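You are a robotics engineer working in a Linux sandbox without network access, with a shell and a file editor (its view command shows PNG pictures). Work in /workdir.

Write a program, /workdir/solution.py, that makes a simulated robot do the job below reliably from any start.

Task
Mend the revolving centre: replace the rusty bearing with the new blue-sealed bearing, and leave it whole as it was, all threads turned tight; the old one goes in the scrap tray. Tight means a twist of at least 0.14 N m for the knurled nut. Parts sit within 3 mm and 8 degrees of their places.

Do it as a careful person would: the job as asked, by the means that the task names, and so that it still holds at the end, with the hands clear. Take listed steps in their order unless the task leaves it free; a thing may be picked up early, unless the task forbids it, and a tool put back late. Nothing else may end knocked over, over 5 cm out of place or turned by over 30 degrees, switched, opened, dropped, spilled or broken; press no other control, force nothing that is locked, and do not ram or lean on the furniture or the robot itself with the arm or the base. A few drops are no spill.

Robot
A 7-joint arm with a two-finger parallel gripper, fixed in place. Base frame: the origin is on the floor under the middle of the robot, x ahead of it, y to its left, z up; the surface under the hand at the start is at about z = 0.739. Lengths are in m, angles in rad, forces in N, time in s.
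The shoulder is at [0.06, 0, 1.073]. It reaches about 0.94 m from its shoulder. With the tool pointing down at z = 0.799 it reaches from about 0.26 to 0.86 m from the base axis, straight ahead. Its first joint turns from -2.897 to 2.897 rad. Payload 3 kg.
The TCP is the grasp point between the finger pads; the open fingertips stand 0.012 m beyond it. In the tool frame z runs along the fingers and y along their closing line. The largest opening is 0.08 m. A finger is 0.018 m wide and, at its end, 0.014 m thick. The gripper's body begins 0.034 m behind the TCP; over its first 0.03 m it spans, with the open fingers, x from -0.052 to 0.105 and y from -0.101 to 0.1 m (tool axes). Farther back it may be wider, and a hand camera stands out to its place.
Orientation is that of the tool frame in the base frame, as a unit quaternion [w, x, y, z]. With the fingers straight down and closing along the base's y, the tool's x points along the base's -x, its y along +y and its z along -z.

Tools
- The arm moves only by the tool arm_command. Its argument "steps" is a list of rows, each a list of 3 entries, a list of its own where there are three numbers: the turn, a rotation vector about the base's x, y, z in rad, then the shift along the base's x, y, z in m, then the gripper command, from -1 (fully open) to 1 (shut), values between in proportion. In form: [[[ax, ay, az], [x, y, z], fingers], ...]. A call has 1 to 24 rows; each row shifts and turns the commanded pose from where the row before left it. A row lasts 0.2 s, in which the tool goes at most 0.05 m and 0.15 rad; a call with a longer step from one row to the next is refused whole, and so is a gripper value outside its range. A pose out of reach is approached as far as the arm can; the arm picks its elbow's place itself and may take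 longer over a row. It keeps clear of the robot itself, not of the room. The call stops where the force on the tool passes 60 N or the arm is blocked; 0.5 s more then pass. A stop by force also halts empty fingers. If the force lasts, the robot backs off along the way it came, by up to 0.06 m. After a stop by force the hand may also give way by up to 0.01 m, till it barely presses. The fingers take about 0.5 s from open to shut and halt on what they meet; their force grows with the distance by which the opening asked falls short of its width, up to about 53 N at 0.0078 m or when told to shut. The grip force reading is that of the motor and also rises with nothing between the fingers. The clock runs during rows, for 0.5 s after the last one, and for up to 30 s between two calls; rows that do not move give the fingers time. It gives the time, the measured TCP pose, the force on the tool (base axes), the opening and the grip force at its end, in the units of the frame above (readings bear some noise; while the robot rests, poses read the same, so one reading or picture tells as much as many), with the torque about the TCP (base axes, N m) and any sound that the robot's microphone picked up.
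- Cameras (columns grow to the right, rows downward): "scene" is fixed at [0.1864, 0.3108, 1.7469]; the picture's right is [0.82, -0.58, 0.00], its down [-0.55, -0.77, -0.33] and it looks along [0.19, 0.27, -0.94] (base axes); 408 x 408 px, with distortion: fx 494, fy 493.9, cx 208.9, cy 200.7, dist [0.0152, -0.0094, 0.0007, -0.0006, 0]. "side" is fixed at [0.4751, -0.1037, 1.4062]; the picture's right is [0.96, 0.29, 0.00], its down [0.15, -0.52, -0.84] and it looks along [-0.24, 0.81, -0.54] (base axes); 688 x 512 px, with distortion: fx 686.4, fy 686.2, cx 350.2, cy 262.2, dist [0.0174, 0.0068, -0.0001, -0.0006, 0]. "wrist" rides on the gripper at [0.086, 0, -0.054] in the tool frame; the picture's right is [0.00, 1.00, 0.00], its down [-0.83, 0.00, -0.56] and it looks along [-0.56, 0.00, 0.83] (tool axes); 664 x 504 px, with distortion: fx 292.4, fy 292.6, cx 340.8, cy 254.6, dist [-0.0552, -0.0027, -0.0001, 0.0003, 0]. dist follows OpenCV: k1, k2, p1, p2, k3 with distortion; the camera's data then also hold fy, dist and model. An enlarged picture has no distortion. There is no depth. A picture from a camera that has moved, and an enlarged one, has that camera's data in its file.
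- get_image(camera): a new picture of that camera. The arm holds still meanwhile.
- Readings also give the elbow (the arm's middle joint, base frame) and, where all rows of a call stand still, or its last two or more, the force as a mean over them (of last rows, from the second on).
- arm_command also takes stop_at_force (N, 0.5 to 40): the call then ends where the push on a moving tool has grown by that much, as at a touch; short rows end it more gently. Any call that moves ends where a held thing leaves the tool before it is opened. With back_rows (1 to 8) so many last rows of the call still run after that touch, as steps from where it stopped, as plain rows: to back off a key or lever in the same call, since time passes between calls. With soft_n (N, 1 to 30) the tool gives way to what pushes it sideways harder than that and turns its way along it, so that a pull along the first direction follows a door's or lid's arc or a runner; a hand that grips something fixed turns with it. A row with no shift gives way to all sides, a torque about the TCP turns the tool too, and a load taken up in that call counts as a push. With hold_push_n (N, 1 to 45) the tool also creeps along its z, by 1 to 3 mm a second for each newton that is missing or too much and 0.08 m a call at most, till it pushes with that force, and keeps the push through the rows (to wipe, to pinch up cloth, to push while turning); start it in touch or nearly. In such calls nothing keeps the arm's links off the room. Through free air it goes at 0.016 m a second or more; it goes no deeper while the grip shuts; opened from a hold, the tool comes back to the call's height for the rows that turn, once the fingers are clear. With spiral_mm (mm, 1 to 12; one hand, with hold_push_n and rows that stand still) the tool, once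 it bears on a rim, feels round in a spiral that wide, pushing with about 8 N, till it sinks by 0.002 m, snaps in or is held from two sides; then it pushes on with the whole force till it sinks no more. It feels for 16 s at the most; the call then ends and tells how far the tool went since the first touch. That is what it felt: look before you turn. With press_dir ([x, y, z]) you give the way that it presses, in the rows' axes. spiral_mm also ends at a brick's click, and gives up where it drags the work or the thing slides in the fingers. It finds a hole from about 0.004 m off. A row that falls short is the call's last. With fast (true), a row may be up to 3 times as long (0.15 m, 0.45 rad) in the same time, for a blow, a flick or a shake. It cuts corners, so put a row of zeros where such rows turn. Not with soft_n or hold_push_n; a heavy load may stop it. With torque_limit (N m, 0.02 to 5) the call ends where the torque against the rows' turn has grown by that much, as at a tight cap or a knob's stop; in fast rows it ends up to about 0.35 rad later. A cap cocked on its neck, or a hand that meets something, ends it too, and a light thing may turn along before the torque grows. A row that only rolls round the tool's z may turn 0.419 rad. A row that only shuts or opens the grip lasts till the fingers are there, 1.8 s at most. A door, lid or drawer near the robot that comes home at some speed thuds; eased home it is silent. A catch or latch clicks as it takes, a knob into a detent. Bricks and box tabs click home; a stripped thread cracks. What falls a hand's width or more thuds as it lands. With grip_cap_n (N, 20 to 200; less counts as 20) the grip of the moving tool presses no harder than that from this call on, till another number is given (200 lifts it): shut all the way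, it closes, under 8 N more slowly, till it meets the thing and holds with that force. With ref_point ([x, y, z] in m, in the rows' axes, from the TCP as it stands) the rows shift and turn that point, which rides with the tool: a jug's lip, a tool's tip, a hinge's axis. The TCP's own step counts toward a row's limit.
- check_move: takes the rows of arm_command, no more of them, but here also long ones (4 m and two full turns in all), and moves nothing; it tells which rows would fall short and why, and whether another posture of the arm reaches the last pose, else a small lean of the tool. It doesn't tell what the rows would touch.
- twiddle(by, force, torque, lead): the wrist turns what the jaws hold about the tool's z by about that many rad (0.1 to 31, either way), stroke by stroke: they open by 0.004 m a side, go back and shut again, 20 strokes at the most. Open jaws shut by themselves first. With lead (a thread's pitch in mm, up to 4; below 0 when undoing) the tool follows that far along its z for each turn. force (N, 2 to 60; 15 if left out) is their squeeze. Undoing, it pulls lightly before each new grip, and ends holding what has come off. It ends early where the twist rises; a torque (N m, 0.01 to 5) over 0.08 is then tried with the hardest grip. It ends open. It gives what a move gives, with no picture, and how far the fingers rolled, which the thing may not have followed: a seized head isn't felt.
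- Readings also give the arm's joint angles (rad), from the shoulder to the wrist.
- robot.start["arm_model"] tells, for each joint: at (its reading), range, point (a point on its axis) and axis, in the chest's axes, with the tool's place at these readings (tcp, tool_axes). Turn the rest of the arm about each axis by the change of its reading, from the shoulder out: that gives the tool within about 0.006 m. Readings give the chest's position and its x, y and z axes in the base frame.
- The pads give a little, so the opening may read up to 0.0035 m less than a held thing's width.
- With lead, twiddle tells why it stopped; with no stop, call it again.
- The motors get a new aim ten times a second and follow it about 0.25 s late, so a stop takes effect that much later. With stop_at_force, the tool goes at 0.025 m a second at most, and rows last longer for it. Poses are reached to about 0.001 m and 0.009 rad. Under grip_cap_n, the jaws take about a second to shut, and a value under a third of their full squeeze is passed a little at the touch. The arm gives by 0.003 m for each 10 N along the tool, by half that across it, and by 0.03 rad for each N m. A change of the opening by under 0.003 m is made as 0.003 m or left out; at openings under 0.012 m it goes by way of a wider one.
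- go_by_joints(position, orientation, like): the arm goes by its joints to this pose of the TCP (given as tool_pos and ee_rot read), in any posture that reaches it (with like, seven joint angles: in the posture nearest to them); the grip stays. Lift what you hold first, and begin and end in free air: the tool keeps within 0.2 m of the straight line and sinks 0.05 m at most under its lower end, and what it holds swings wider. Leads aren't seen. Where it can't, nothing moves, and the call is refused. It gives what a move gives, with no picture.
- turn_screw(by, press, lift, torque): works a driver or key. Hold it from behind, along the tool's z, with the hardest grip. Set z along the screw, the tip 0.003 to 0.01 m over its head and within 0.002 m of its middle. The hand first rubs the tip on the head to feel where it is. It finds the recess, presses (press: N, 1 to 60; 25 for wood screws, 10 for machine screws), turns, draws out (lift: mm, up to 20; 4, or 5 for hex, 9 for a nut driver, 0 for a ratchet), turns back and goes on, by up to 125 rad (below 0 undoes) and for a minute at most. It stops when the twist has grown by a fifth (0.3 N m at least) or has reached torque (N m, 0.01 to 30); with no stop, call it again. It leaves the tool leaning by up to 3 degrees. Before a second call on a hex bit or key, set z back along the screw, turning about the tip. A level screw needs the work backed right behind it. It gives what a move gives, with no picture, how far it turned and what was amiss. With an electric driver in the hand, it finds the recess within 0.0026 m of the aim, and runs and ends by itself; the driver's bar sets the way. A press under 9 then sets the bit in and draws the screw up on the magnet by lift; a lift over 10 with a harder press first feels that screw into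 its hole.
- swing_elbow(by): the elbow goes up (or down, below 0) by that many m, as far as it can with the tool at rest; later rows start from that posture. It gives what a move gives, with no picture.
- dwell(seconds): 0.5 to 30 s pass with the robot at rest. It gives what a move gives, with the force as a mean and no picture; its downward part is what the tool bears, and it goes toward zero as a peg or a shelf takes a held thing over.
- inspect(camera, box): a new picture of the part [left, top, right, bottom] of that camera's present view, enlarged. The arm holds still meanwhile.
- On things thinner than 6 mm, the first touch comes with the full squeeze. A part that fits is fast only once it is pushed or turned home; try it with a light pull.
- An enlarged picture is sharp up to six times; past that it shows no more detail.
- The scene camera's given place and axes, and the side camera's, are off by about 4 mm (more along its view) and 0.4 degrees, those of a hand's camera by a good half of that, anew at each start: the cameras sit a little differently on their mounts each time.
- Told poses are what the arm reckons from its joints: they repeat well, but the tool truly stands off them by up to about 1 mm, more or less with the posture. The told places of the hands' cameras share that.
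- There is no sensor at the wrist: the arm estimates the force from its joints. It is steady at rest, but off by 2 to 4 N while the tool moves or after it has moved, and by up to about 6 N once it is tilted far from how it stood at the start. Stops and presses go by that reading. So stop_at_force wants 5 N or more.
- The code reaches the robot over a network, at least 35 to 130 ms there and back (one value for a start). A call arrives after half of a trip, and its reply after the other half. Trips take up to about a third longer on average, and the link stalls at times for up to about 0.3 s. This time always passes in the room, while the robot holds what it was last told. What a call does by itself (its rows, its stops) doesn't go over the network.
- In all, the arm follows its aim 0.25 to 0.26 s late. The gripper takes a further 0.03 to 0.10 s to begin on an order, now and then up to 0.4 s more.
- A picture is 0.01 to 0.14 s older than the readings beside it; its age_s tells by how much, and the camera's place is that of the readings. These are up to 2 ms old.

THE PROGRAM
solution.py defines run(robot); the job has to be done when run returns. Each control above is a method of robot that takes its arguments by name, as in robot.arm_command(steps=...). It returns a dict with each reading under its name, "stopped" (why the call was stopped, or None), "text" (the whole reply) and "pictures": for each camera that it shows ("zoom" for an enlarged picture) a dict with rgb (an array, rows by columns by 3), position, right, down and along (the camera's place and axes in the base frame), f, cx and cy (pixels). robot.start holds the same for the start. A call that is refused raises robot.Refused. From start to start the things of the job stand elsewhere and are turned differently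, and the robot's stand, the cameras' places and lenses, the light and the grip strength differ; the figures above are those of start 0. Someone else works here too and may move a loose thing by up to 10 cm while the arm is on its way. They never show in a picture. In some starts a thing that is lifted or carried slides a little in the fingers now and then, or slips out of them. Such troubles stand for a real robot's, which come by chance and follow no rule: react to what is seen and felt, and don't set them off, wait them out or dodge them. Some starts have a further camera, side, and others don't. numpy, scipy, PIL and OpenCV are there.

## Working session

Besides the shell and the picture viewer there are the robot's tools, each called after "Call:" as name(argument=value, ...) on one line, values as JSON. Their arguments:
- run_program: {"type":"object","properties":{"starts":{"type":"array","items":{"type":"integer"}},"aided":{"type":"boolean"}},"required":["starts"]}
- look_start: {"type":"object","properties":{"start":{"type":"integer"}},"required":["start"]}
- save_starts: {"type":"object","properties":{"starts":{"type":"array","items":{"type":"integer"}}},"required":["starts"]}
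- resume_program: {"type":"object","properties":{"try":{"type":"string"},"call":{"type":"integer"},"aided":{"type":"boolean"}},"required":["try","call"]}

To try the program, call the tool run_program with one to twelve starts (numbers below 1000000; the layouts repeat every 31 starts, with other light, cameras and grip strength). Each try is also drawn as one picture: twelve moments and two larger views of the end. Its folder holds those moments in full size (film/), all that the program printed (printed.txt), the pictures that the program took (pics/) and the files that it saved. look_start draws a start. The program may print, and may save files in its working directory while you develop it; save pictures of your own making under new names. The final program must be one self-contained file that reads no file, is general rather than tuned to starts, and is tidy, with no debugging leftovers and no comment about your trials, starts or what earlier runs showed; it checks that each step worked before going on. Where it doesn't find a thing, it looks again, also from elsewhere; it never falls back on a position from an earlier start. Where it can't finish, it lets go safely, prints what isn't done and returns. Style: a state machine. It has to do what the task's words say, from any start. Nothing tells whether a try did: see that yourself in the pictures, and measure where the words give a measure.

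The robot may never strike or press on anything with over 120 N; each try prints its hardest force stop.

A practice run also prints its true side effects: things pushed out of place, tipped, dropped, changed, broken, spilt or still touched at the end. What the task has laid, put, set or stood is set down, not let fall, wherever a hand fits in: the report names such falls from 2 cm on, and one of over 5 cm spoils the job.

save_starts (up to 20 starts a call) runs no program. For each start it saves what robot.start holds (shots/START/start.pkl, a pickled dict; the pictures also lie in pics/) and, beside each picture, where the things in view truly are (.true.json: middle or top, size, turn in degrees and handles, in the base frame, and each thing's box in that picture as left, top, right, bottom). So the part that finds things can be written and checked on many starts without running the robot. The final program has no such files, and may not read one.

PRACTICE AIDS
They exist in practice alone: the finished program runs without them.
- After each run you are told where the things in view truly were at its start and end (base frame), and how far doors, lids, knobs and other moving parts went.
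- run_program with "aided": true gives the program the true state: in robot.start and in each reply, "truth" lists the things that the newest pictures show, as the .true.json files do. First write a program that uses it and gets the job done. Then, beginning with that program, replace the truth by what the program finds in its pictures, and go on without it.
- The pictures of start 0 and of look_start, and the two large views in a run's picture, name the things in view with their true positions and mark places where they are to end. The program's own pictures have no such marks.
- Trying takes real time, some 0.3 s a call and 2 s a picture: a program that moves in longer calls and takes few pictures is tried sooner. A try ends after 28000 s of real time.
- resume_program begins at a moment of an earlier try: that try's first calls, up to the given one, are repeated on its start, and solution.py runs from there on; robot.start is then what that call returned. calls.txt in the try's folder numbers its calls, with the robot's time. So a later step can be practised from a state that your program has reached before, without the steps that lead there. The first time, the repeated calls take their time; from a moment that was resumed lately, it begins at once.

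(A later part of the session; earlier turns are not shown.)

View /workdir/m.png

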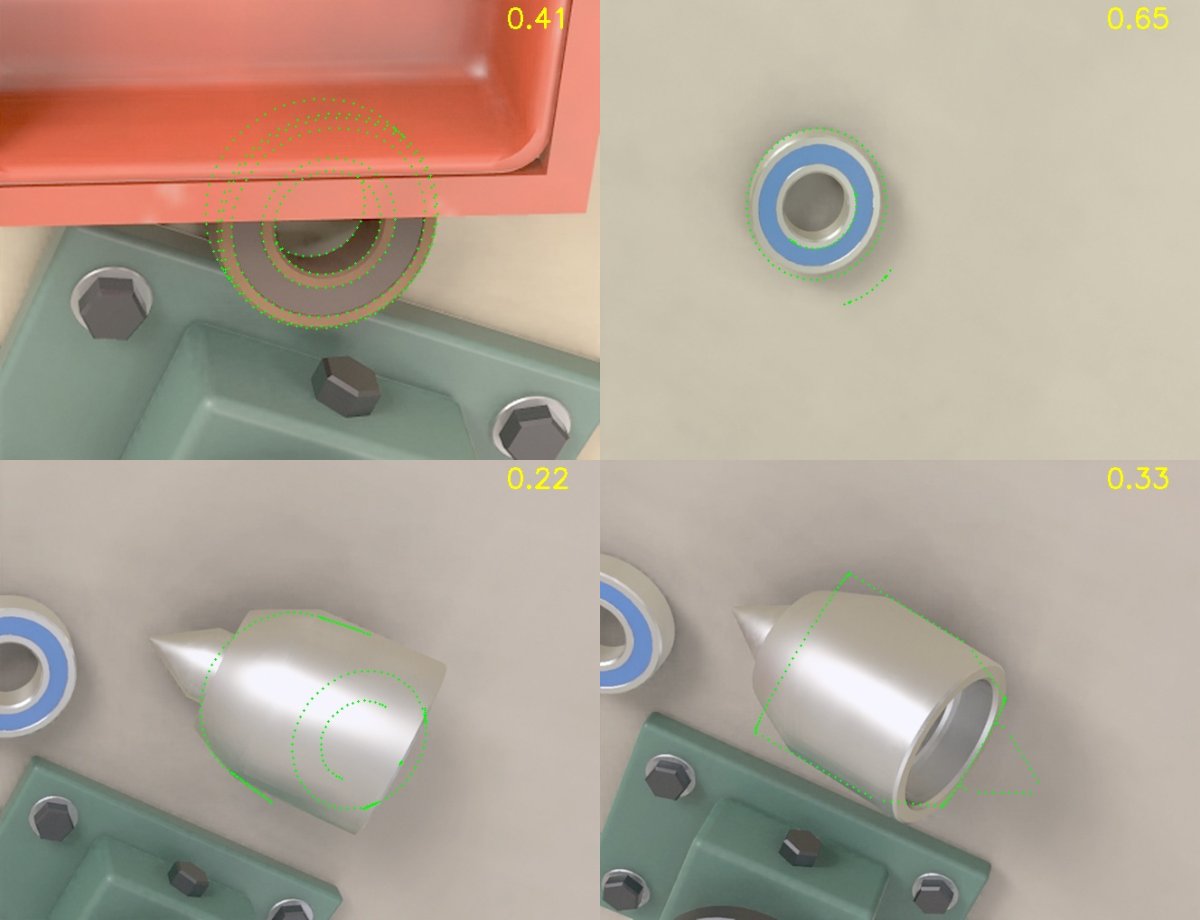

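```bash
cd /workdir && wc -l src/*.py && cat src/00_head.py src/10_shapes.py src/20_vision.py
```

```text
  115 src/00_head.py
  149 src/10_shapes.py
  214 src/20_vision.py
  156 src/30_arm.py
  235 src/40_bench.py
  551 src/50_job.py
 1420 total
"""Mend the revolving centre: change its rusty bearing for the blue-sealed one.

A state machine takes the head, nut, red bearing and spacer off the spindle and parks them, lays the
rusty bearing in the scrap tray, and builds the centre up again round the new bearing. Every part is
measured by fitting its shape to the edges in the hand camera's pictures: before it is gripped, in
the hand, and after it is let go. Lengths are in metres; shapes are described in millimetres.
"""
from collections import namedtuple
from copy import copy
from enum import Enum, auto
from itertools import product

import cv2
import numpy as np
from scipy.linalg import eigvalsh
from scipy.optimize import minimize
from scipy.spatial import cKDTree
from scipy.spatial.transform import Rotation

MM = 1e-3
UP = np.array([0.0, 0.0, 1.0])
FLAT = np.array([1.0, 1.0, 0.0])


class Dropped(Exception):
    """The held part has left the fingers."""


class Blocked(Exception):
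    """The arm has met something, or can't reach where it was sent."""


class Failure(Exception):
    """The job can't go on."""


# ---------------------------------------------------------------------------------------- geometry

def length(v):
    return np.linalg.norm(v, axis=-1)


def unit(v):
    return v / (length(v)[..., None] + 1e-12)


def wrap(angle, middle=0.0):
    return (angle - middle + np.pi) % (2 * np.pi) - np.pi + middle


def turn(vector):
    return Rotation.from_rotvec(vector).as_matrix()


def turn_vector(matrix):
    return Rotation.from_matrix(matrix).as_rotvec()


def heading(angle):
    return np.stack([np.cos(angle), np.sin(angle), 0 * angle], -1)


def circle(count):
    return heading(np.linspace(0, 2 * np.pi, count, endpoint=False))


def swing(a, b):
    """The shortest turn that takes direction a to direction b."""
    axis = np.cross(a, b)
    return turn(unit(axis) * np.arctan2(length(axis), a @ b))


def grid(x, y, z, step=1.5 * MM):
    """Points that fill a box of these half sizes round the origin."""
    counts = [int(half / step + 1e-6) for half in (x, y, z)]
    return np.array(list(product(*(range(-n, n + 1) for n in counts)))) * step


class Pose:
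    """A rigid placement: position p and axes R (columns)."""

    def __init__(self, p, R=None):
        self.p = np.array(p, float)
        self.R = np.eye(3) if R is None else R

    def __call__(self, points):
        return points @ self.R.T + self.p

    def __matmul__(self, other):
        return Pose(self(other.p), self.R @ other.R)

    def inverse(self):
        return Pose(-self.p @ self.R, self.R.T)

    def local(self, points):
        return (points - self.p) @ self.R

    def shifted(self, by):
        return Pose(self.p + by, self.R)

    def raised_to(self, z):
        return self.shifted(max(0.0, z - self.p[2]) * UP)

    def turned(self, matrix, about):
        return Pose(about + matrix @ (self.p - about), matrix @ self.R)

    @property
    def axis(self):
        return self.R[:, 2]

    @property
    def tilt(self):
        """Angle between the z axis and the vertical line."""
        return np.arccos(min(1.0, abs(self.R[2, 2])))


# ------------------------------------------------------------------------------------------ shapes

class Turned:
    """A body of revolution about z, with its origin in the middle of its foot.

    outline: (radius, z) of the outside from foot to top. circles: (radius, z) of the edges that show.
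    """

    def __init__(self, outline, circles=(), bore=0.0):
        self.outline = np.array(outline, float) * MM
        self.circles = np.array(circles, float) * MM
        self.bore = bore * MM
        self.shaft_end = -np.inf
        self.radius, self.height = self.outline.max(0)
        self.middle = self.height / 2 * UP
        self.size = np.hypot(self.radius, self.height / 2)

    def on_shaft(self, end):
        """The same body with a shaft in its bore up to this z, which hides some of it."""
        shape = copy(self)
        shape.shaft_end = end
        return shape

    def hulls(self):
        return [np.vstack([r * circle(20) + z * UP for r, z in self.outline])]

    def holds(self, points, skin=0.08 * MM):
        r, z = length(points[..., :2]), points[..., 2]
        outer = [np.interp(z + dz, self.outline[:, 1], self.outline[:, 0], 0, 0) for dz in (-skin, skin)]
        shaft = (r < self.bore - MM) & (z < self.shaft_end)
        return (r < np.minimum(*outer) - skin) & (r > self.bore + skin) | shaft

    def distance(self, points):
        profile = np.vstack([(0, 0), self.outline, (0, self.height)])
        side = np.diff(profile, axis=0)
        offset = np.c_[length(points[:, :2]), points[:, 2]][:, None] - profile[:-1]
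        share = np.clip(np.sum(offset * side, -1) / np.sum(side * side, -1), 0, 1)
        return length(offset - share[..., None] * side).min(1) * np.where(self.holds(points), -1, 1)

    def contour(self, eye):
        """Points and directions of the edges that can be seen from the eye."""
        points, directions = [], []
        for r, z in self.circles:
            out = circle(int(2.5 * r / MM) + 16)
            points.append(r * out + z * UP)
            directions.append(np.cross(UP, out))
        for (r0, z0), (r1, z1) in zip(self.outline, self.outline[1:]):
            if z1 - z0 < 3 * MM:
                continue
            cosine = (r0 + (r1 - r0) / (z1 - z0) * (eye[2] - z0)) / (length(eye[:2]) + 1e-9)
            for side in (-1, 1) if abs(cosine) < 1 else ():
                out = heading(np.arctan2(eye[1], eye[0]) + side * np.arccos(cosine))
                line = np.linspace(r0 * out + z0 * UP, r1 * out + z1 * UP, int((z1 - z0) / (2 * MM)) + 2)
                points.append(line[1:-1])
                directions.append(unit(line[2:] - line[:-2]))
        points, directions = np.vstack(points), np.vstack(directions)
        steps = np.geomspace(0.7 * MM, 70 * MM, 22)[:, None, None]
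        seen = ~self.holds(points + steps * unit(eye - points)).any(0)
        return points[seen], directions[seen]


class Boxes:
    """A body made of boxes, each given by its lowest and its highest corner."""

    def __init__(self, *boxes):
        self.boxes = np.array(boxes, float) * MM

    def hulls(self):
        return [np.array(list(product(*box.T))) for box in self.boxes]

    def distance(self, points):
        beyond = np.maximum(self.boxes[:, 0] - points[:, None], points[:, None] - self.boxes[:, 1])
        return (length(np.maximum(beyond, 0)) + np.minimum(beyond.max(-1), 0)).min(1)

    def surface(self, spacing):
        faces = []
        for low, high in self.boxes:
            lines = [np.linspace(a, b, int((b - a) / spacing) + 2) for a, b in zip(low, high)]
            points = np.array(list(product(*lines)))
            faces.append(points[(np.isclose(points, low) | np.isclose(points, high)).any(1)])
        return np.vstack(faces)


class Wire:
    """Straight edges, each given by its two ends."""

    def __init__(self, edges):
        lines = [np.linspace(a, b, 16) for a, b in edges]
        self.points = np.vstack([line[1:-1] for line in lines])
        self.directions = np.vstack([unit(line[2:] - line[:-2]) for line in lines])

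    def contour(self, eye):
        return self.points, self.directions


def ring(radius, bore, height, seal=(), chamfer=0.65):
    """A chamfered ring, alike on both faces; seal: the radii of further circles on them."""
    outline = [(radius - chamfer, 0), (radius, chamfer), (radius, height - chamfer), (radius - chamfer, height)]
    inside = [(bore, chamfer), (bore, height - chamfer)]
    return Turned(outline, outline + inside + list(product(seal, (0, height))), bore + chamfer)


# seat: height of the part's foot over the table when it is fitted. free: the height at which it is
# clear of that seat. grip: height of the TCP over its foot, and width: its width, in a straight grip.
Part = namedtuple("Part", "name shape seat free grip width")

HEAD = Part("head", Turned([(26.3, 0), (27, 0.7), (27, 40), (19, 57.2), (11, 57.21), (11, 63), (1, 80.7)],
                           [(27, 0.7), (19, 57.2), (11, 57.21)]), 67 * MM, 80 * MM, 70 * MM, 22 * MM)
NUT = Part("knurled nut", ring(12.65, 6.05, 12, [6.75], 0.7), 105 * MM, 111 * MM, 14.5 * MM, 26 * MM)
RED = Part("red-sealed bearing", ring(16, 7.55, 10, (14.2, 9.5)), 95 * MM, 106 * MM, 11 * MM, 32 * MM)
SPACER = Part("spacer", ring(14, 10.1, 16), 79 * MM, 96 * MM, 14.5 * MM, 28 * MM)
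RUSTY = Part("rusty bearing", ring(21, 10.1, 12, (18.4, 12.7)), 67 * MM, 96 * MM, 14.5 * MM, 42 * MM)
BLUE = RUSTY._replace(name="blue-sealed bearing")

SPINDLE = Turned([(27, 0), (27, 62), (17, 62.1), (17, 67), (10, 67.1), (10, 94.5), (7.5, 94.6), (6, 113.2)])
FIXTURE = Boxes([(-60, -39, 0), (60, 39, 10)], [(-30, -28, 0), (30, 28, 40)],
                [(-53, -33, 0), (53, 33, 18)], [(-7, -36, 0), (7, 36, 33)])
TRAY = Boxes([(-68, -53, 0), (68, 53, 6)], [(-74, -59, 6), (-63, 59, 35)], [(63, -59, 6), (74, 59, 35)],
             [(-74, -59, 6), (74, -48, 35)], [(-74, 48, 6), (74, 59, 35)])
TRAY_HULL = np.vstack(Boxes([(-68, -53, 0), (68, 53, 6)], [(-75, -60, 33), (75, 60, 35)]).hulls())
TRAY_FLOOR = 6 * MM

# The leaflet is described in the plane of its sheet, which leans back from the middle of its foot.
LEAFLET = Boxes([(-213, -2, -5), (213, 300, 2)])
LEAFLET_SHEET = Pose(2 * MM * UP, turn([np.radians(62), 0, 0]))
LEAFLET_GREENS = [LEAFLET_SHEET(np.c_[outline, np.zeros(4)] * MM) for outline in (
    [(49, 14), (151, 14), (151, 81), (49, 81)], [(-137, 24), (-85, 13), (-67, 31), (-115, 43)],
    [(-189, 203), (-128, 189), (-108, 211), (-162, 227)])]
LEAFLET_DISC = LEAFLET_SHEET(([100, 47.5, 0] + 23.5 * circle(16)) * MM)

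# The hand in the tool frame. A finger's y counts from the face of its pad.
FINGERTIP = 12.2 * MM
FINGER = Boxes([(-9, 0, -6), (9, 14.5, 12.2)], [(-10, 8, -14), (10, 21, -6)], [(-10.5, 12, -34), (10.5, 28, -14)])
PALM = Boxes([(-22, -101, -64), (22, 101, -34)])
HAND_BACK = Boxes([(-30, -101, -100), (30, 101, -64)], [(-52, -20, -90), (-20, 20, -40)],
                  [(20, -8, -92), (70, 8, -56)], [(70, -15, -85), (105, 15, -42)],
                  [(-43, -43, -260), (43, 43, -100)], [(0, -80, -145), (80, 0, -108)])
PAD_EDGES = np.array([[(9, 1, 9.35), (9, 13, 9.35)], [(9, 9.45, 9), (9, 9.45, -5)], [(9, 14.3, 9), (9, 14.3, -5)],
                      [(8, 8.25, -5.7), (-8, 8.25, -5.7)], [(-9, 0.5, -5.55), (-9, 8, -5.55)]]) * MM
FINGER_POINTS = FINGER.surface(5 * MM)
BODY_POINTS = np.vstack([PALM.surface(8 * MM), HAND_BACK.surface(11 * MM)])


def both_fingers(points, opening):
    """Points of one finger, placed on the two fingers at this opening."""
    points = np.asarray(points) + [0, opening / 2, 0]
    return np.concatenate([points, points * [1, -1, 1]])


# ------------------------------------------------------------------------------------------ vision

Fit = namedtuple("Fit", "pose score")
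GOOD_FIT = 0.5      # share of a shape's edges, of whatever direction, that has to show in the picture
LOOSE = [0.01, 0.01, 0.01, 0.2, 0.2, 0.0]   # slack of a fit that may slide and tilt
NEAR_BY = grid(0.015, 0.015, 0.009)


class View:
    """An enlarged picture (these have no distortion) with its camera."""

    EDGE_TURN = 12.0    # pixels that count as much as half a radian between two edges
    DIRECTIONS = 12

    def __init__(self, picture):
        self.rgb = np.asarray(picture["rgb"], np.float32)
        self.camera = Pose(picture["position"], np.array([picture[k] for k in ("right", "down", "along")], float).T)
        self.f = picture["f"]
        self.middle = np.array([picture["cx"], picture["cy"]])
        self.hidden = np.zeros(self.rgb.shape[:2], bool)
        self.tool = None
        self._edges = None

    def project(self, points):
        local = self.camera.local(points)
        return self.middle + self.f * local[..., :2] / np.maximum(local[..., 2:], 0.01)

    def on_level(self, pixel, z):
        """Where the ray through a pixel reaches the height z."""
        ray = self.camera.R @ np.r_[(pixel - self.middle) / self.f, 1]
        return self.camera.p + ray * (z - self.camera.p[2]) / min(ray[2], -0.05)

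    def scale(self, point):
        """Pixels per metre at a point."""
        return self.f / max(self.camera.local(point)[2], 0.01)

    def silhouette(self, hulls, pose, margin=0):
        """Mask of convex solids, widened by so many pixels."""
        mask = np.zeros(self.hidden.shape, np.uint8)
        for points in hulls:
            outline = cv2.convexHull(np.round(self.project(pose(points)) * 8).astype(np.int32))
            cv2.fillConvexPoly(mask, outline, 1, shift=3)
        return cv2.dilate(mask, np.ones((2 * margin + 1,) * 2, np.uint8)) > 0

    def lookup(self, mask, points):
        """The mask's values where these points appear; False outside the picture."""
        u, v = np.moveaxis(np.round(self.project(points)).astype(int), -1, 0)
        inside = (u >= 0) & (v >= 0) & (u < mask.shape[1]) & (v < mask.shape[0])
        return inside & mask[v * inside, u * inside]

    def gradient(self, blur):
        image = cv2.GaussianBlur(np.sqrt(self.rgb + 10), (0, 0), blur)
        gx, gy = (cv2.Sobel(image, cv2.CV_32F, *order) for order in ((1, 0), (0, 1)))
        strongest = np.argmax(gx * gx + gy * gy, 2)[..., None]
        return [100 * np.take_along_axis(g, strongest, 2)[..., 0] for g in (gx, gy)]

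    def edge_key(self, pixels, normals):
        x, y = normals.T
        return np.c_[pixels, self.EDGE_TURN * np.c_[x * x - y * y, 2 * x * y]]

    @property
    def edges(self):
        """Search tree over the picture's edge points and their directions."""
        if self._edges is None:
            gx, gy = self.gradient(1.3)
            floor = max(30.0, 4 * np.percentile(np.hypot(gx, gy), 30))
            found = cv2.Canny(gx.astype(np.int16), gy.astype(np.int16), floor, 1.8 * floor, L2gradient=True)
            v, u = np.nonzero((found > 0) & ~self.hidden)
            keys = self.edge_key(np.c_[u, v], unit(np.c_[gx[v, u], gy[v, u]]))
            self._edges = cKDTree(np.vstack([keys, np.zeros(4)]))
        return self._edges

    def direction(self, keys):
        return np.arctan2(keys[:, 3], keys[:, 2]) / (2 * np.pi) * self.DIRECTIONS

    def nearness(self, width):
        """For each edge direction a map that is 1 on such edges and 0 from width pixels away."""
        u, v = self.edges.data[:, :2].astype(int).T
        maps = []
        for k in range(self.DIRECTIONS):
            like = (self.direction(self.edges.data) - k + 1) % self.DIRECTIONS < 2
            blank = np.ones(self.hidden.shape, np.uint8)
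            blank[v[like], u[like]] = 0
            distance = np.minimum(cv2.distanceTransform(blank, cv2.DIST_L2, 3), width)
            maps.append(np.pad(1 - (distance[1:-1, 1:-1] / width) ** 2, 1))
        return np.array(maps)

    def trace(self, shape, pose):
        """A shape's visible edge points: in space, in the picture, and their normals there."""
        points, directions = shape.contour(pose.local(self.camera.p))
        ahead, points = pose(points + 1e-4 * directions), pose(points)
        pixels, seen = self.project(points), self.lookup(~self.hidden, points)
        normals = unit(self.project(ahead) - pixels)[:, ::-1] * [1, -1]
        return points[seen], pixels[seen], normals[seen]

    def coloured(self, colour):
        """Mask of what is red, green or blue, compared with the bulk of the picture."""
        r, g, b = np.moveaxis(np.log(cv2.GaussianBlur(self.rgb, (0, 0), 0.8) + 8), 2, 0)
        plain = ~self.hidden & (abs(r - g) < 0.35) & (g >= np.percentile(g, 30))
        red, blue = (c - g - np.median((c - g)[plain]) for c in (r, b))
        masks = {"red": red > 0.45, "green": (red < -0.17) & (blue < 0.35), "blue": (blue > 0.35) & (red < 0)}
        return masks[colour] & ~self.hidden

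    def blobs(self, mask, z, smallest, largest):
        """Middles, at the height z, of the mask's patches whose extent lies in the given range."""
        mask = cv2.morphologyEx(mask.astype(np.uint8), cv2.MORPH_CLOSE, np.ones((3, 3)))
        spots = []
        for outline in cv2.findContours(mask, cv2.RETR_LIST, cv2.CHAIN_APPROX_SIMPLE)[0]:
            pixel, radius = cv2.minEnclosingCircle(outline)
            spot = self.on_level(np.array(pixel), z)
            if cv2.contourArea(outline, oriented=True) < 0 and smallest < 2 * radius / self.scale(spot) < largest:
                spots.append(spot)
        return spots


def refine(shape, view, pose, slack):
    """Draw a shape onto the nearest edges. slack: how far it may go along and about its own axes."""
    start = pose
    for width in np.r_[np.geomspace(1.5, 0.25, 9), [0.25] * 3] * MM:
        points, pixels, normals = view.trace(shape, pose)
        sigma = max(1.5, width * view.scale(pose.p))
        distance, index = view.edges.query(view.edge_key(pixels, normals))
        gap = np.sum((view.edges.data[index, :2] - pixels) * normals, 1) / sigma
        weight = np.exp(-0.5 * gap ** 2) * (distance < 2 * sigma + 2)
        along = np.stack([np.sum((view.project(points + 1e-5 * axis) - pixels) * normals, 1) / 1e-5
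                          for axis in pose.R.T], 1)
        slope = np.c_[along, np.cross(pose.local(points), along)] / sigma
        gone = np.r_[(pose.p - start.p) @ pose.R, turn_vector(start.R.T @ pose.R)]
        stiffness = 1 / np.maximum(slack, 1e-6) ** 2
        step = np.linalg.solve(slope.T * weight @ slope + np.diag(stiffness), slope.T * weight @ gap - stiffness * gone)
        pose = pose @ Pose(step[:3], turn(step[3:]))
    return Fit(pose, eigvalsh(normals.T * weight @ normals, normals.T @ normals + np.eye(2))[0])


def match(shape, view, guesses, shifts, slack):
    """Best fit of a shape's edges among the guessed poses, each tried with all the given shifts."""
    nearness = view.nearness(1.2 * MM * view.scale(guesses[0].p) + 1)
    trials = []
    for guess in guesses:
        points, pixels, normals = view.trace(shape, guess)
        some = slice(None, None, len(points) // 80 + 1)
        k = np.round(view.direction(view.edge_key(pixels, normals)[some])).astype(int) % view.DIRECTIONS
        u, v = np.moveaxis(np.round(view.project(points[some] + shifts[:, None])).astype(int), -1, 0)
        total = nearness[k, v.clip(0, nearness.shape[1] - 1), u.clip(0, nearness.shape[2] - 1)].sum(1)
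        for _ in range(4):
            best = np.argmax(total)
            trials.append(Fit(guess.shifted(shifts[best]), total[best] / max(len(k), 30)))
            total[length(shifts - shifts[best]) < 2.5 * MM] = -1
    trials.sort(key=lambda trial: -trial.score)
    return max((refine(shape, view, trial.pose, slack) for trial in trials[:10]), key=lambda fit: fit.score)


def match_colour(view, mask, hulls, guesses, covers=()):
    """Slide and turn a body on the table till its silhouette, less what covers it, lies on the mask."""
    def moved(guess, x):
        return guess.turned(turn(x[2] * 0.15 * UP), guess(hulls[0].mean(0))).shifted(x * 0.01 * FLAT)

    def overlap(pose):
        shown = view.silhouette(hulls, pose) & ~view.silhouette(covers, pose)
        near = mask & view.silhouette(hulls, pose, int(0.012 * view.scale(pose.p)) + 1)
        whole = max(np.count_nonzero(shown & ~view.hidden | near), 0.4 * np.count_nonzero(shown), 200)
        return np.count_nonzero(shown & mask) / whole

    fits = []
    for guess in sorted(guesses, key=overlap)[-3:]:
        best = minimize(lambda x: -overlap(moved(guess, x)), np.zeros(3), method="Nelder-Mead",
                        options={"initial_simplex": np.eye(4, 3), "xatol": 0.03, "fatol": 0.002})
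        fits.append(Fit(moved(guess, best.x), -best.fun))
    return max(fits, key=lambda fit: fit.score, default=Fit(None, 0.0))


class Eyes:
    """Takes enlarged pictures. The hand camera's place is corrected by where it sees the finger pads."""

    def __init__(self, robot, arm):
        self.robot, self.arm = robot, arm
        self.lenses = {name: robot.start["pictures"][name] for name in ("scene", "wrist")}
        self.mount = arm.pose.inverse() @ View(self.lenses["wrist"]).camera
        self.offset = np.zeros(3)

    def box(self, camera, point, radius):
        """The part of the camera's picture that holds a ball, or None if that is out of sight."""
        lens = View(self.lenses[camera])
        size = np.array(lens.hidden.shape[::-1])
        if point is None:
            return [0, 0, *size.tolist()]
        if camera == "wrist":
            lens.camera = self.arm.pose @ self.mount.shifted(self.offset)
        rim = point + radius * circle(12) @ swing(UP, unit(lens.camera.p - point)).T
        pixels = np.clip(lens.project(rim) - lens.middle, -1.5 * lens.f, 1.5 * lens.f)
        bend = self.lenses[camera].get("dist", [0.0])[0] * (length(pixels) / lens.f) ** 2
        pixels = np.clip(lens.middle + pixels * (1 + bend[:, None]), 0, size).astype(int)
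        return np.r_[pixels.min(0), pixels.max(0)].tolist() if np.ptp(pixels, axis=0).min() >= 16 else None

    def look(self, point=None, radius=None, camera="wrist"):
        """A picture of a ball round the point, else of all that the camera sees."""
        box = self.box(camera, point, radius) or self.box(camera, None, None)
        view = View(self.robot.inspect(camera=camera, box=box)["pictures"]["zoom"])
        if camera == "wrist":
            view.tool = view.camera @ self.mount.inverse()
            view.camera = view.camera.shifted(view.tool.R @ self.offset)
            view.hidden = view.silhouette([*both_fingers(FINGER.hulls(), self.arm.opening), *PALM.hulls()], view.tool, 2)
        return view

    def calibrate(self):
        self.offset = np.zeros(3)
        view = self.look(self.arm.pose.p, self.arm.opening / 2 + 0.018)
        view.hidden[:] = False
        pads = Wire(both_fingers(PAD_EDGES, self.arm.opening))
        fit = match(pads, view, [view.tool], grid(0.012, 0.012, 0.012), [0.01] * 3 + [0] * 3)
        self.offset = -view.tool.local(fit.pose.p)
        return fit.score > 0.7
```

```bash
cd /workdir && cat src/30_arm.py src/40_bench.py
```

```text
# --------------------------------------------------------------------------------------------- arm

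SHOULDER = np.array([0.06, 0.0, 1.073])
UPPER_ARM, FOREARM, WRIST_OFFSET, HAND_LENGTH = 0.3266, 0.3928, 0.088, 0.2069
ROLL_RANGE = (-1.6, 3.0)    # usable yaw of the hand, counted from the direction of the arm
MAST = (1.85, 3.0)          # directions of the arm between which the robot's camera mast is in its way
WIDE_OPEN = 0.08


def azimuth(point):
    return np.arctan2(point[1] - SHOULDER[1], point[0] - SHOULDER[0])


def hand_pose(position, roll=0.0, lean=0.0):
    """Fingers down. With no roll the camera is on the robot's side; a positive lean lifts it."""
    return Pose(position, turn((azimuth(position) + roll) * UP) @ turn([0, np.pi + lean, 0]))


def roll_of(pose):
    closing = swing(pose.axis, -UP) @ pose.R[:, 1]
    return wrap(np.arctan2(-closing[0], closing[1]) - azimuth(pose.p), np.mean(ROLL_RANGE))


def within_reach(pose):
    """Whether the arm, elbow up, takes this pose without stretching out or straightening its wrist."""
    forearm = heading(azimuth(pose.p))
    for _ in range(4):
        across = unit(forearm - (forearm @ pose.axis) * pose.axis)
        span = pose.p - HAND_LENGTH * pose.axis - WRIST_OFFSET * across - SHOULDER
        bend = np.arccos(min(1.0, (span @ span + FOREARM ** 2 - UPPER_ARM ** 2) / (2 * length(span) * FOREARM)))
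        forearm = turn(bend * unit(np.cross(UP, span))) @ unit(span)
    roll = wrap(np.arctan2(-across @ pose.R[:, 1], -across @ pose.R[:, 0]), np.mean(ROLL_RANGE))
    return (0.28 < length(span) < 0.71 and -0.6 < forearm @ pose.axis < 0.93
            and ROLL_RANGE[0] - 0.2 < roll < ROLL_RANGE[1] + 0.3)


def between(start, goal, step, turn_step=0.14):
    """Poses on the way to a goal; the hand leans over evenly and rolls the way round that the wrist can."""
    lean, last_lean = (turn_vector(swing(-UP, pose.axis)) for pose in (start, goal))
    yaw = roll_of(goal) + azimuth(goal.p) - roll_of(start) - azimuth(start.p)
    count = int(max(length(goal.p - start.p) / step, (length(last_lean - lean) + abs(yaw)) / turn_step)) + 1
    return [Pose(start.p + s * (goal.p - start.p),
                 turn(lean + s * (last_lean - lean)) @ turn(s * yaw * UP) @ turn(-lean) @ start.R)
            for s in np.arange(1, count + 1) / count]


class Arm:
    """Moves the hand. pose is where it is; aim is where it would be if nothing pushed on it."""

    def __init__(self, robot):
        self.robot = robot
        self.read(robot.start)
        self.aim = self.pose
        self.jaws = WIDE_OPEN
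        self.held_width = None

    def read(self, reply):
        w, x, y, z = reply["ee_rot"]
        self.pose = Pose(reply["tool_pos"], Rotation.from_quat([x, y, z, w]).as_matrix())
        self.force = np.array(reply["force"], float)
        self.twist = reply["torque"][2]
        self.opening = reply["opening"]

    def follow(self, poses, **options):
        """Go through the poses, one a row. Returns why the arm stopped early, or None."""
        stopped = None
        while poses and not stopped:
            rows = []
            for pose in poses[:24]:
                rows.append([turn_vector(pose.R @ self.aim.R.T).round(6).tolist(),
                             (pose.p - self.aim.p).round(6).tolist(), 1 - 2 * float(self.jaws) / WIDE_OPEN])
                self.aim = pose
            reply = self.robot.arm_command(steps=rows, **options)
            self.read(reply)
            poses, stopped = poses[24:], reply["stopped"]
            if not stopped and "out of reach" in reply["text"] and length(self.pose.p - self.aim.p) > 3 * MM:
                stopped = "out of reach"
        if stopped:
            self.aim = self.pose
        self.check_hold(stopped)
        return stopped

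    def check_hold(self, stopped):
        if self.held_width and (self.opening < self.held_width - 5 * MM or "left the tool" in (stopped or "")):
            self.held_width = None
            raise Dropped

    def go_by_joints(self, goal):
        """In free air: go to a pose with the elbow up. Tells whether there was a way."""
        x, y, z, w = Rotation.from_matrix(goal.R).as_quat().tolist()
        like = [float(azimuth(goal.p)), 0.1, 0.0, 2.0, 0.0, 1.0, -float(roll_of(goal))]
        try:
            reply = self.robot.go_by_joints(position=goal.p.tolist(), orientation=[w, x, y, z], like=like)
        except self.robot.Refused:
            return False
        self.read(reply)
        self.aim = self.pose
        self.check_hold(reply["stopped"])
        return True

    def swing_to(self, goal):
        """Go to a pose high over the table. From behind the mast, the hand passes close to the shoulder."""
        if self.go_by_joints(goal):
            return
        if wrap(azimuth(self.pose.p), 1.0) > MAST[0]:
            for reach, angle in ((0.4, MAST[1]), (0.15, MAST[1]), (0.15, azimuth(goal.p))):
                self.go_by_joints(hand_pose(SHOULDER + reach * heading(angle) + 0.18 * UP))
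        if not self.go_by_joints(goal):
            self.move(goal)
            self.go_by_joints(goal)

    def move(self, *goals):
        poses = [self.aim]
        for goal in goals:
            if goal is goals[-1] or length(goal.p - poses[-1].p) > 1e-4 or not np.allclose(goal.R, poses[-1].R):
                poses += between(poses[-1], goal, 0.025 if self.held_width else 0.045)
        return self.follow(poses[1:] + poses[-1:])

    def feel(self, goal, step=3 * MM, force=8):
        """Go slowly toward a goal, but stop at a touch."""
        return self.follow(between(self.aim, goal, step), stop_at_force=force)

    def settle(self):
        """In free air: take out the last error of the pose."""
        goal = self.aim
        for _ in range(4):
            shift, spin = goal.p - self.pose.p, turn_vector(goal.R @ self.pose.R.T)
            if length(shift * [1, 1, 0.5]) < 0.5 * MM and length(spin) < 0.008 or length(shift) > 0.02:
                break
            self.follow([Pose(goal.p + 0.7 * shift, turn(0.7 * spin) @ goal.R)])
            self.aim = goal

    def roll_to(self, roll):
        """Spin the upright hand about its own axis."""
        by = roll - roll_of(self.aim)
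        count = int(abs(by) / 0.4) + 1
        self.follow([self.aim.turned(turn(by * k / count * UP), self.aim.p) for k in range(1, count + 1)])

    def set_jaws(self, opening):
        self.held_width = None
        if self.jaws != opening:
            self.jaws = opening
            self.follow([self.aim])

    def shut(self, width, squeeze=WIDE_OPEN):
        """Close on something of this width; tells whether it is there."""
        self.set_jaws(max(0.0, width - squeeze))
        if -4.5 * MM < self.opening - width < 2 * MM:
            self.held_width = self.opening
        return self.held_width is not None

    def twiddle(self, **options):
        self.read(self.robot.twiddle(**options))
        self.aim, self.jaws, self.held_width = self.pose, self.opening, None


# ------------------------------------------------------------------------------------------- bench

Grasp = namedtuple("Grasp", "pose width opening")
OVER_PARTS = 0.1    # height of the TCP at which the fingers clear any part that stands on the table


class Bench:
    """What is known about the things on the table, and the plans that follow from it."""

    def __init__(self):
        self.fixture = None     # the origin lies on the table, under the spindle
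        self.tray = None
        self.leaflet = None
        self.places = {}        # poses of the parts that are neither held nor lost
        self.bare_table = []    # views, each with its mask of bare table
        self.too_far = []       # poses that the arm has failed to reach

    @property
    def table(self):
        return self.fixture.p[2]

    def things(self, but=None):
        things = [(FIXTURE, self.fixture), (SPINDLE, self.fixture), (TRAY, self.tray),
                  (LEAFLET, self.leaflet and self.leaflet @ LEAFLET_SHEET)]
        things += [(part.shape, pose) for part, pose in self.places.items() if part is not but]
        return [(shape, pose) for shape, pose in things if pose is not None]

    def on_spindle(self, part, pose):
        offset = pose.p - self.fixture.p
        return length(offset[:2]) < 5 * MM and pose.tilt < 0.3 and part.seat - 4 * MM < offset[2] < 116 * MM

    def shape_at(self, part, pose):
        """A part's shape, with the spindle in it if that is where it is."""
        if self.on_spindle(part, pose):
            return part.shape.on_shaft(self.table + SPINDLE.height - pose.p[2])
        return part.shape

    def on_seat(self, part, pose):
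        """Whether a part sits square on the spindle, at the start of its seat or farther down."""
        return self.on_spindle(part, pose) and pose.tilt < 0.1 and pose.p[2] < self.table + part.free + 1.5 * MM

    def in_tray(self, part, pose):
        x, y, z = self.tray.local(pose(part.shape.middle))
        return abs(x) < 0.05 and abs(y) < 0.035 and z < 0.02 and pose.tilt < 0.15

    def landing(self, part, pose):
        """Where a part comes to rest if it falls straight down."""
        if length((pose.p - self.fixture.p)[:2]) < 8 * MM:
            rest = part.seat if part in (HEAD, SPACER) else min(part.free, pose.p[2] - self.table)
            return Pose(self.fixture.p + rest * UP)
        return Pose(pose.p * FLAT + self.table * UP)

    def distance(self, points, but=None):
        """Distance of each point from the nearest thing, one part left aside."""
        return np.min([shape.distance(pose.local(points)) for shape, pose in self.things(but)], 0)

    def possible(self, part, pose):
        """Whether a part can rest like this: on the spindle, on the table or against a thing, but not in one."""
        middle = pose(part.shape.middle)
        lowest = pose(part.shape.hulls()[0])[:, 2].min() - self.table
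        if length((middle - self.fixture.p)[:2]) < 0.015:
            return part.seat - 0.015 < lowest < 0.13
        gap = self.distance(middle[None], but=part)[0]
        return gap > -5 * MM and (abs(lowest) < 0.015 or 0 < lowest < 0.06 and gap < part.shape.size + 0.005)

    def room(self, hand, opening, but=None):
        """Clearance of the hand's body, which is known less well, or of its fingers if that is less."""
        body = hand(BODY_POINTS)
        fingers = self.distance(hand(both_fingers(FINGER_POINTS, opening)), but).min()
        above = body[:, 2].min() - self.table - 4 * MM
        if min(fingers, above) < 0:
            return min(fingers, above)
        return min(fingers, above, self.distance(body, but).min() - 4 * MM)

    def reachable(self, hand):
        return within_reach(hand) and not any(
            length((hand.p - pose.p)[:2]) < 0.01 and length(turn_vector(hand.R @ pose.R.T)) < 0.08
            for pose in self.too_far)

    def way(self, start, goal, opening, load=()):
        """The lowest way between two poses that passes over everything; load: points that the hand holds."""
        points = np.vstack([BODY_POINTS[::2], both_fingers(FINGER_POINTS, opening), *load])
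        level = min(start.p[2], goal.p[2])
        if length((goal.p - start.p)[:2]) > 0.05:
            level = max(level, self.table + OVER_PARTS)
        if length((goal.p - start.p)[:2]) > 5 * MM or length(turn_vector(goal.R @ start.R.T)) > 0.06:
            while level < self.table + 0.24 and any(
                    self.distance(pose(points)).min() < 5 * MM or pose(points)[:, 2].min() < self.table + 5 * MM
                    for pose in between(start.raised_to(level), goal.raised_to(level), 0.012)):
                level += 8 * MM
        return [start.raised_to(level), goal.raised_to(level), goal]

    def map_table(self, view):
        """Note where a view shows bare table: the smooth patch that reaches round the fixture."""
        steep = np.hypot(*view.gradient(1.0))
        smooth = (steep < max(60.0, 6 * np.percentile(steep, 25))) & ~view.hidden
        smooth = cv2.erode(smooth.astype(np.uint8), None)
        _, labels, stats, _ = cv2.connectedComponentsWithStats(smooth, connectivity=4)
        around = self.fixture.p + grid(0.25, 0.25, 0, 0.01)
        largest = 1 + np.argsort(-stats[1:, cv2.CC_STAT_AREA])[:5]
        bare = labels == max(largest, key=lambda label: view.lookup(labels == label, around).sum())
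        bare = cv2.morphologyEx(bare.astype(np.uint8), cv2.MORPH_CLOSE, np.ones((7, 7))) > 0
        self.bare_table.append((view, bare))
        return bare

    def strays(self, view):
        """Places on the table where a view shows something that isn't accounted for."""
        odd = ~self.map_table(view) & ~view.hidden
        for shape, pose in self.things():
            odd &= ~view.silhouette(shape.hulls(), pose, 3)
        odd = cv2.morphologyEx(odd.astype(np.uint8), cv2.MORPH_OPEN, np.ones((7, 7)))
        spots = view.blobs(odd, self.table + 0.012, 0.015, 0.16)
        return [spot for spot in spots if 0.25 < length((spot - SHOULDER)[:2]) < 0.95]

    def nooks(self):
        """Places in the tray and round the fixture, where a part doesn't stand out from the table."""
        return [*self.tray(np.array(list(product((-35, 0, 35), (-18, 18), [12]))) * MM),
                *self.fixture(([65, 55, 0] * circle(10) + 15 * UP) * MM)]

    def viewpoints(self, part, pose):
        """Poses of the hand from which its camera sees a part from near by."""
        top = pose(part.shape.middle) * FLAT + pose(part.shape.hulls()[0])[:, 2].max() * UP
        if self.on_spindle(part, pose):
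            over = self.fixture.p * FLAT + max(top[2] + 0.025, self.table + SPINDLE.height + 0.02) * UP
            yield from (hand_pose(over, roll) for roll in (0.0, 1.0, -1.0))
            return
        for roll in (0.0, 1.0, -1.0):
            hands = (hand_pose(top + rise * UP - back * heading(azimuth(top)), roll)
                     for rise, back in product((0.035, 0.07, 0.11, 0.17), (0, 0.03, 0.06, 0.09, 0.13, -0.05))
                     if abs(back) < rise)
            hand = next((hand for hand in hands if self.reachable(hand) and self.room(hand, WIDE_OPEN) > 0.012), None)
            if hand:
                yield hand

    def grasps(self, part, pose):
        """Ways to take a loose part across its diameter, as (cost, pose of the hand, width)."""
        lowest = pose(part.shape.hulls()[0])[:, 2].min()
        middle = pose(0.028 * UP if part is HEAD else part.shape.middle)
        if pose.tilt < 0.1:
            rolls = np.arange(ROLL_RANGE[0], ROLL_RANGE[1] + 0.3, 0.2)
        else:
            along = np.arctan2(pose.axis[1], pose.axis[0]) - azimuth(middle)
            rolls = wrap(along + np.array([0, np.pi]), np.mean(ROLL_RANGE))
        for roll, lean, aside in product(rolls, np.arange(-7, 8) * 0.1, (0, 4 * MM, -4 * MM)):
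            hand = hand_pose(middle, roll, lean)
            pitch = np.arctan2(pose.axis @ hand.R[:, 0], -pose.axis @ hand.axis)
            width, depth = part.width, part.grip - pose.local(middle)[2]
            if part is not HEAD:
                pitch = wrap(2 * pitch) / 2
            elif abs(pitch) > 0.08:
                width, depth = 2 * part.shape.radius, 8 * MM
            over_floor = (9 * MM * abs(np.sin(lean)) + aside * np.sin(lean) + lowest + MM - middle[2]) / np.cos(lean)
            depth = max(depth, FINGERTIP + over_floor)
            cost = (pitch if pitch > 0 else -1.5 * pitch) + 0.03 * abs(roll) + 60 * abs(aside)
            yield cost, hand @ Pose([-aside, 0, -depth]), width

    def plan_grasp(self, part):
        """The squarest grasp that has room, or None."""
        pose = self.places[part]
        if self.on_spindle(part, pose):
            return Grasp(hand_pose(pose(part.grip * UP)), part.width, part.width + 0.014)
        best, lowest_cost = None, np.inf
        for cost, hand, width in sorted(self.grasps(part, pose), key=lambda grasp: grasp[0]):
            if cost >= lowest_cost:
                break
            if not self.reachable(hand) or part.shape.distance(pose.local(hand(BODY_POINTS))).min() < 2 * MM:
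                continue
            for play, penalty in ((0.016, 0.0), (0.007, 0.05)):
                room = self.room(hand, width + play, part)
                total = cost + penalty + 40 * max(0.0, 8 * MM - room)
                if room > 0.5 * MM and total < lowest_cost:
                    best, lowest_cost = Grasp(hand, width, width + play), total
        return best

    def plan_drag(self, part):
        """A pose of the open hand with the edge of a fingertip in a part's bore, and a shift to more room."""
        pose = self.places[part]
        middle = pose(part.shape.middle)
        top = middle * FLAT + pose(part.shape.hulls()[0])[:, 2].max() * UP
        hooks = [hand_pose(top, roll, lean) @ Pose([9 * MM * np.sign(lean), side * (WIDE_OPEN / 2 + 7 * MM), -FINGERTIP])
                 for roll, lean, side in product(np.arange(*ROLL_RANGE, 0.2), (-0.35, -0.22, 0.22, 0.35), (-1, 1))]

        def room(hand):
            return min(self.room(hand, WIDE_OPEN, part), 0.01) if self.reachable(hand) else -1.0

        def ease(shift):
            gaps = self.distance(np.linspace(middle, middle + shift, 6), part)
            if gaps[1:].min() < min(gaps[0], part.shape.radius):
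                return -1.0
            return min(gaps[-1], 0.08) - max(0.0, length((middle + shift - SHOULDER)[:2]) - 0.76)

        hooks = sorted((hook for hook in hooks if room(hook) > MM), key=room, reverse=True)
        shifts = sorted((shift for shift in 0.05 * circle(16) if ease(shift) > ease(0 * shift)), key=ease, reverse=True)
        return next(((hook, shift) for shift, hook in product(shifts, hooks[:20])
                     if all(room(hook.shifted(share * shift)) > MM for share in (1, 0.66, 0.33))), None)

    def bare_share(self, spots, radius):
        """For each spot, how much of the table round it has been seen bare."""
        patch = spots[:, None] + radius * np.vstack([circle(16), 0.5 * circle(8), np.zeros(3)])
        return np.any([view.lookup(mask, patch) for view, mask in self.bare_table], 0).mean(1)

    def parking_spots(self, part, near):
        """Free places on the table where the hand can work from any side, near and roomy ones first."""
        spots = self.fixture.p + grid(0.4, 0.4, 0, 0.02)
        reach = length((spots - SHOULDER)[:, :2])
        free = (self.bare_share(spots, 0.05) == 1) & (0.45 < reach) & (reach < 0.73)
        free &= (length(spots - self.fixture.p) > 0.145) & (azimuth(spots.T) < MAST[0] - 0.15)
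        free &= self.distance(spots + 0.01 * UP) > part.shape.radius + 0.045
        for other, pose in self.places.items():
            if HEAD in (part, other):
                free &= length((spots - pose.p)[:, :2]) > 0.15
        if part is HEAD:
            free &= length(spots - self.tray.p) > 0.16
        spots = spots[free]
        return spots[np.argsort(length((spots - near)[:, :2]) - 0.3 * self.bare_share(spots, 0.2))]

    def plan_set_down(self, part, hold, opening, spots, roll):
        """A pose of the hand that rests the held part, as upright as it can, on one of the spots."""
        pitch = np.arctan2(hold.axis[0], -hold.axis[2])
        rolls = sorted(np.r_[roll, np.arange(*ROLL_RANGE, 0.3)], key=lambda r: abs(r - roll))
        for lean in np.linspace(pitch, 0, int(abs(pitch) / 0.08) + 1):
            for spot, r in product(spots, rolls):
                hand = hand_pose(spot, r, lean)
                held = hand @ hold
                foot = held(part.shape.middle) * FLAT + held(part.shape.hulls()[0])[:, 2].min() * UP
                hand = hand.shifted(spot - foot)
                tips = hand(both_fingers(FINGER_POINTS, opening))[:, 2].min()
                hand = hand.shifted(max(0.0, spot[2] - tips) * UP)
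                if hand(BODY_POINTS)[:, 2].min() < self.table + 5 * MM:
                    break
                if self.reachable(hand) and self.room(hand.shifted(4 * MM * UP), opening) > 3 * MM:
                    return hand
        return None
```

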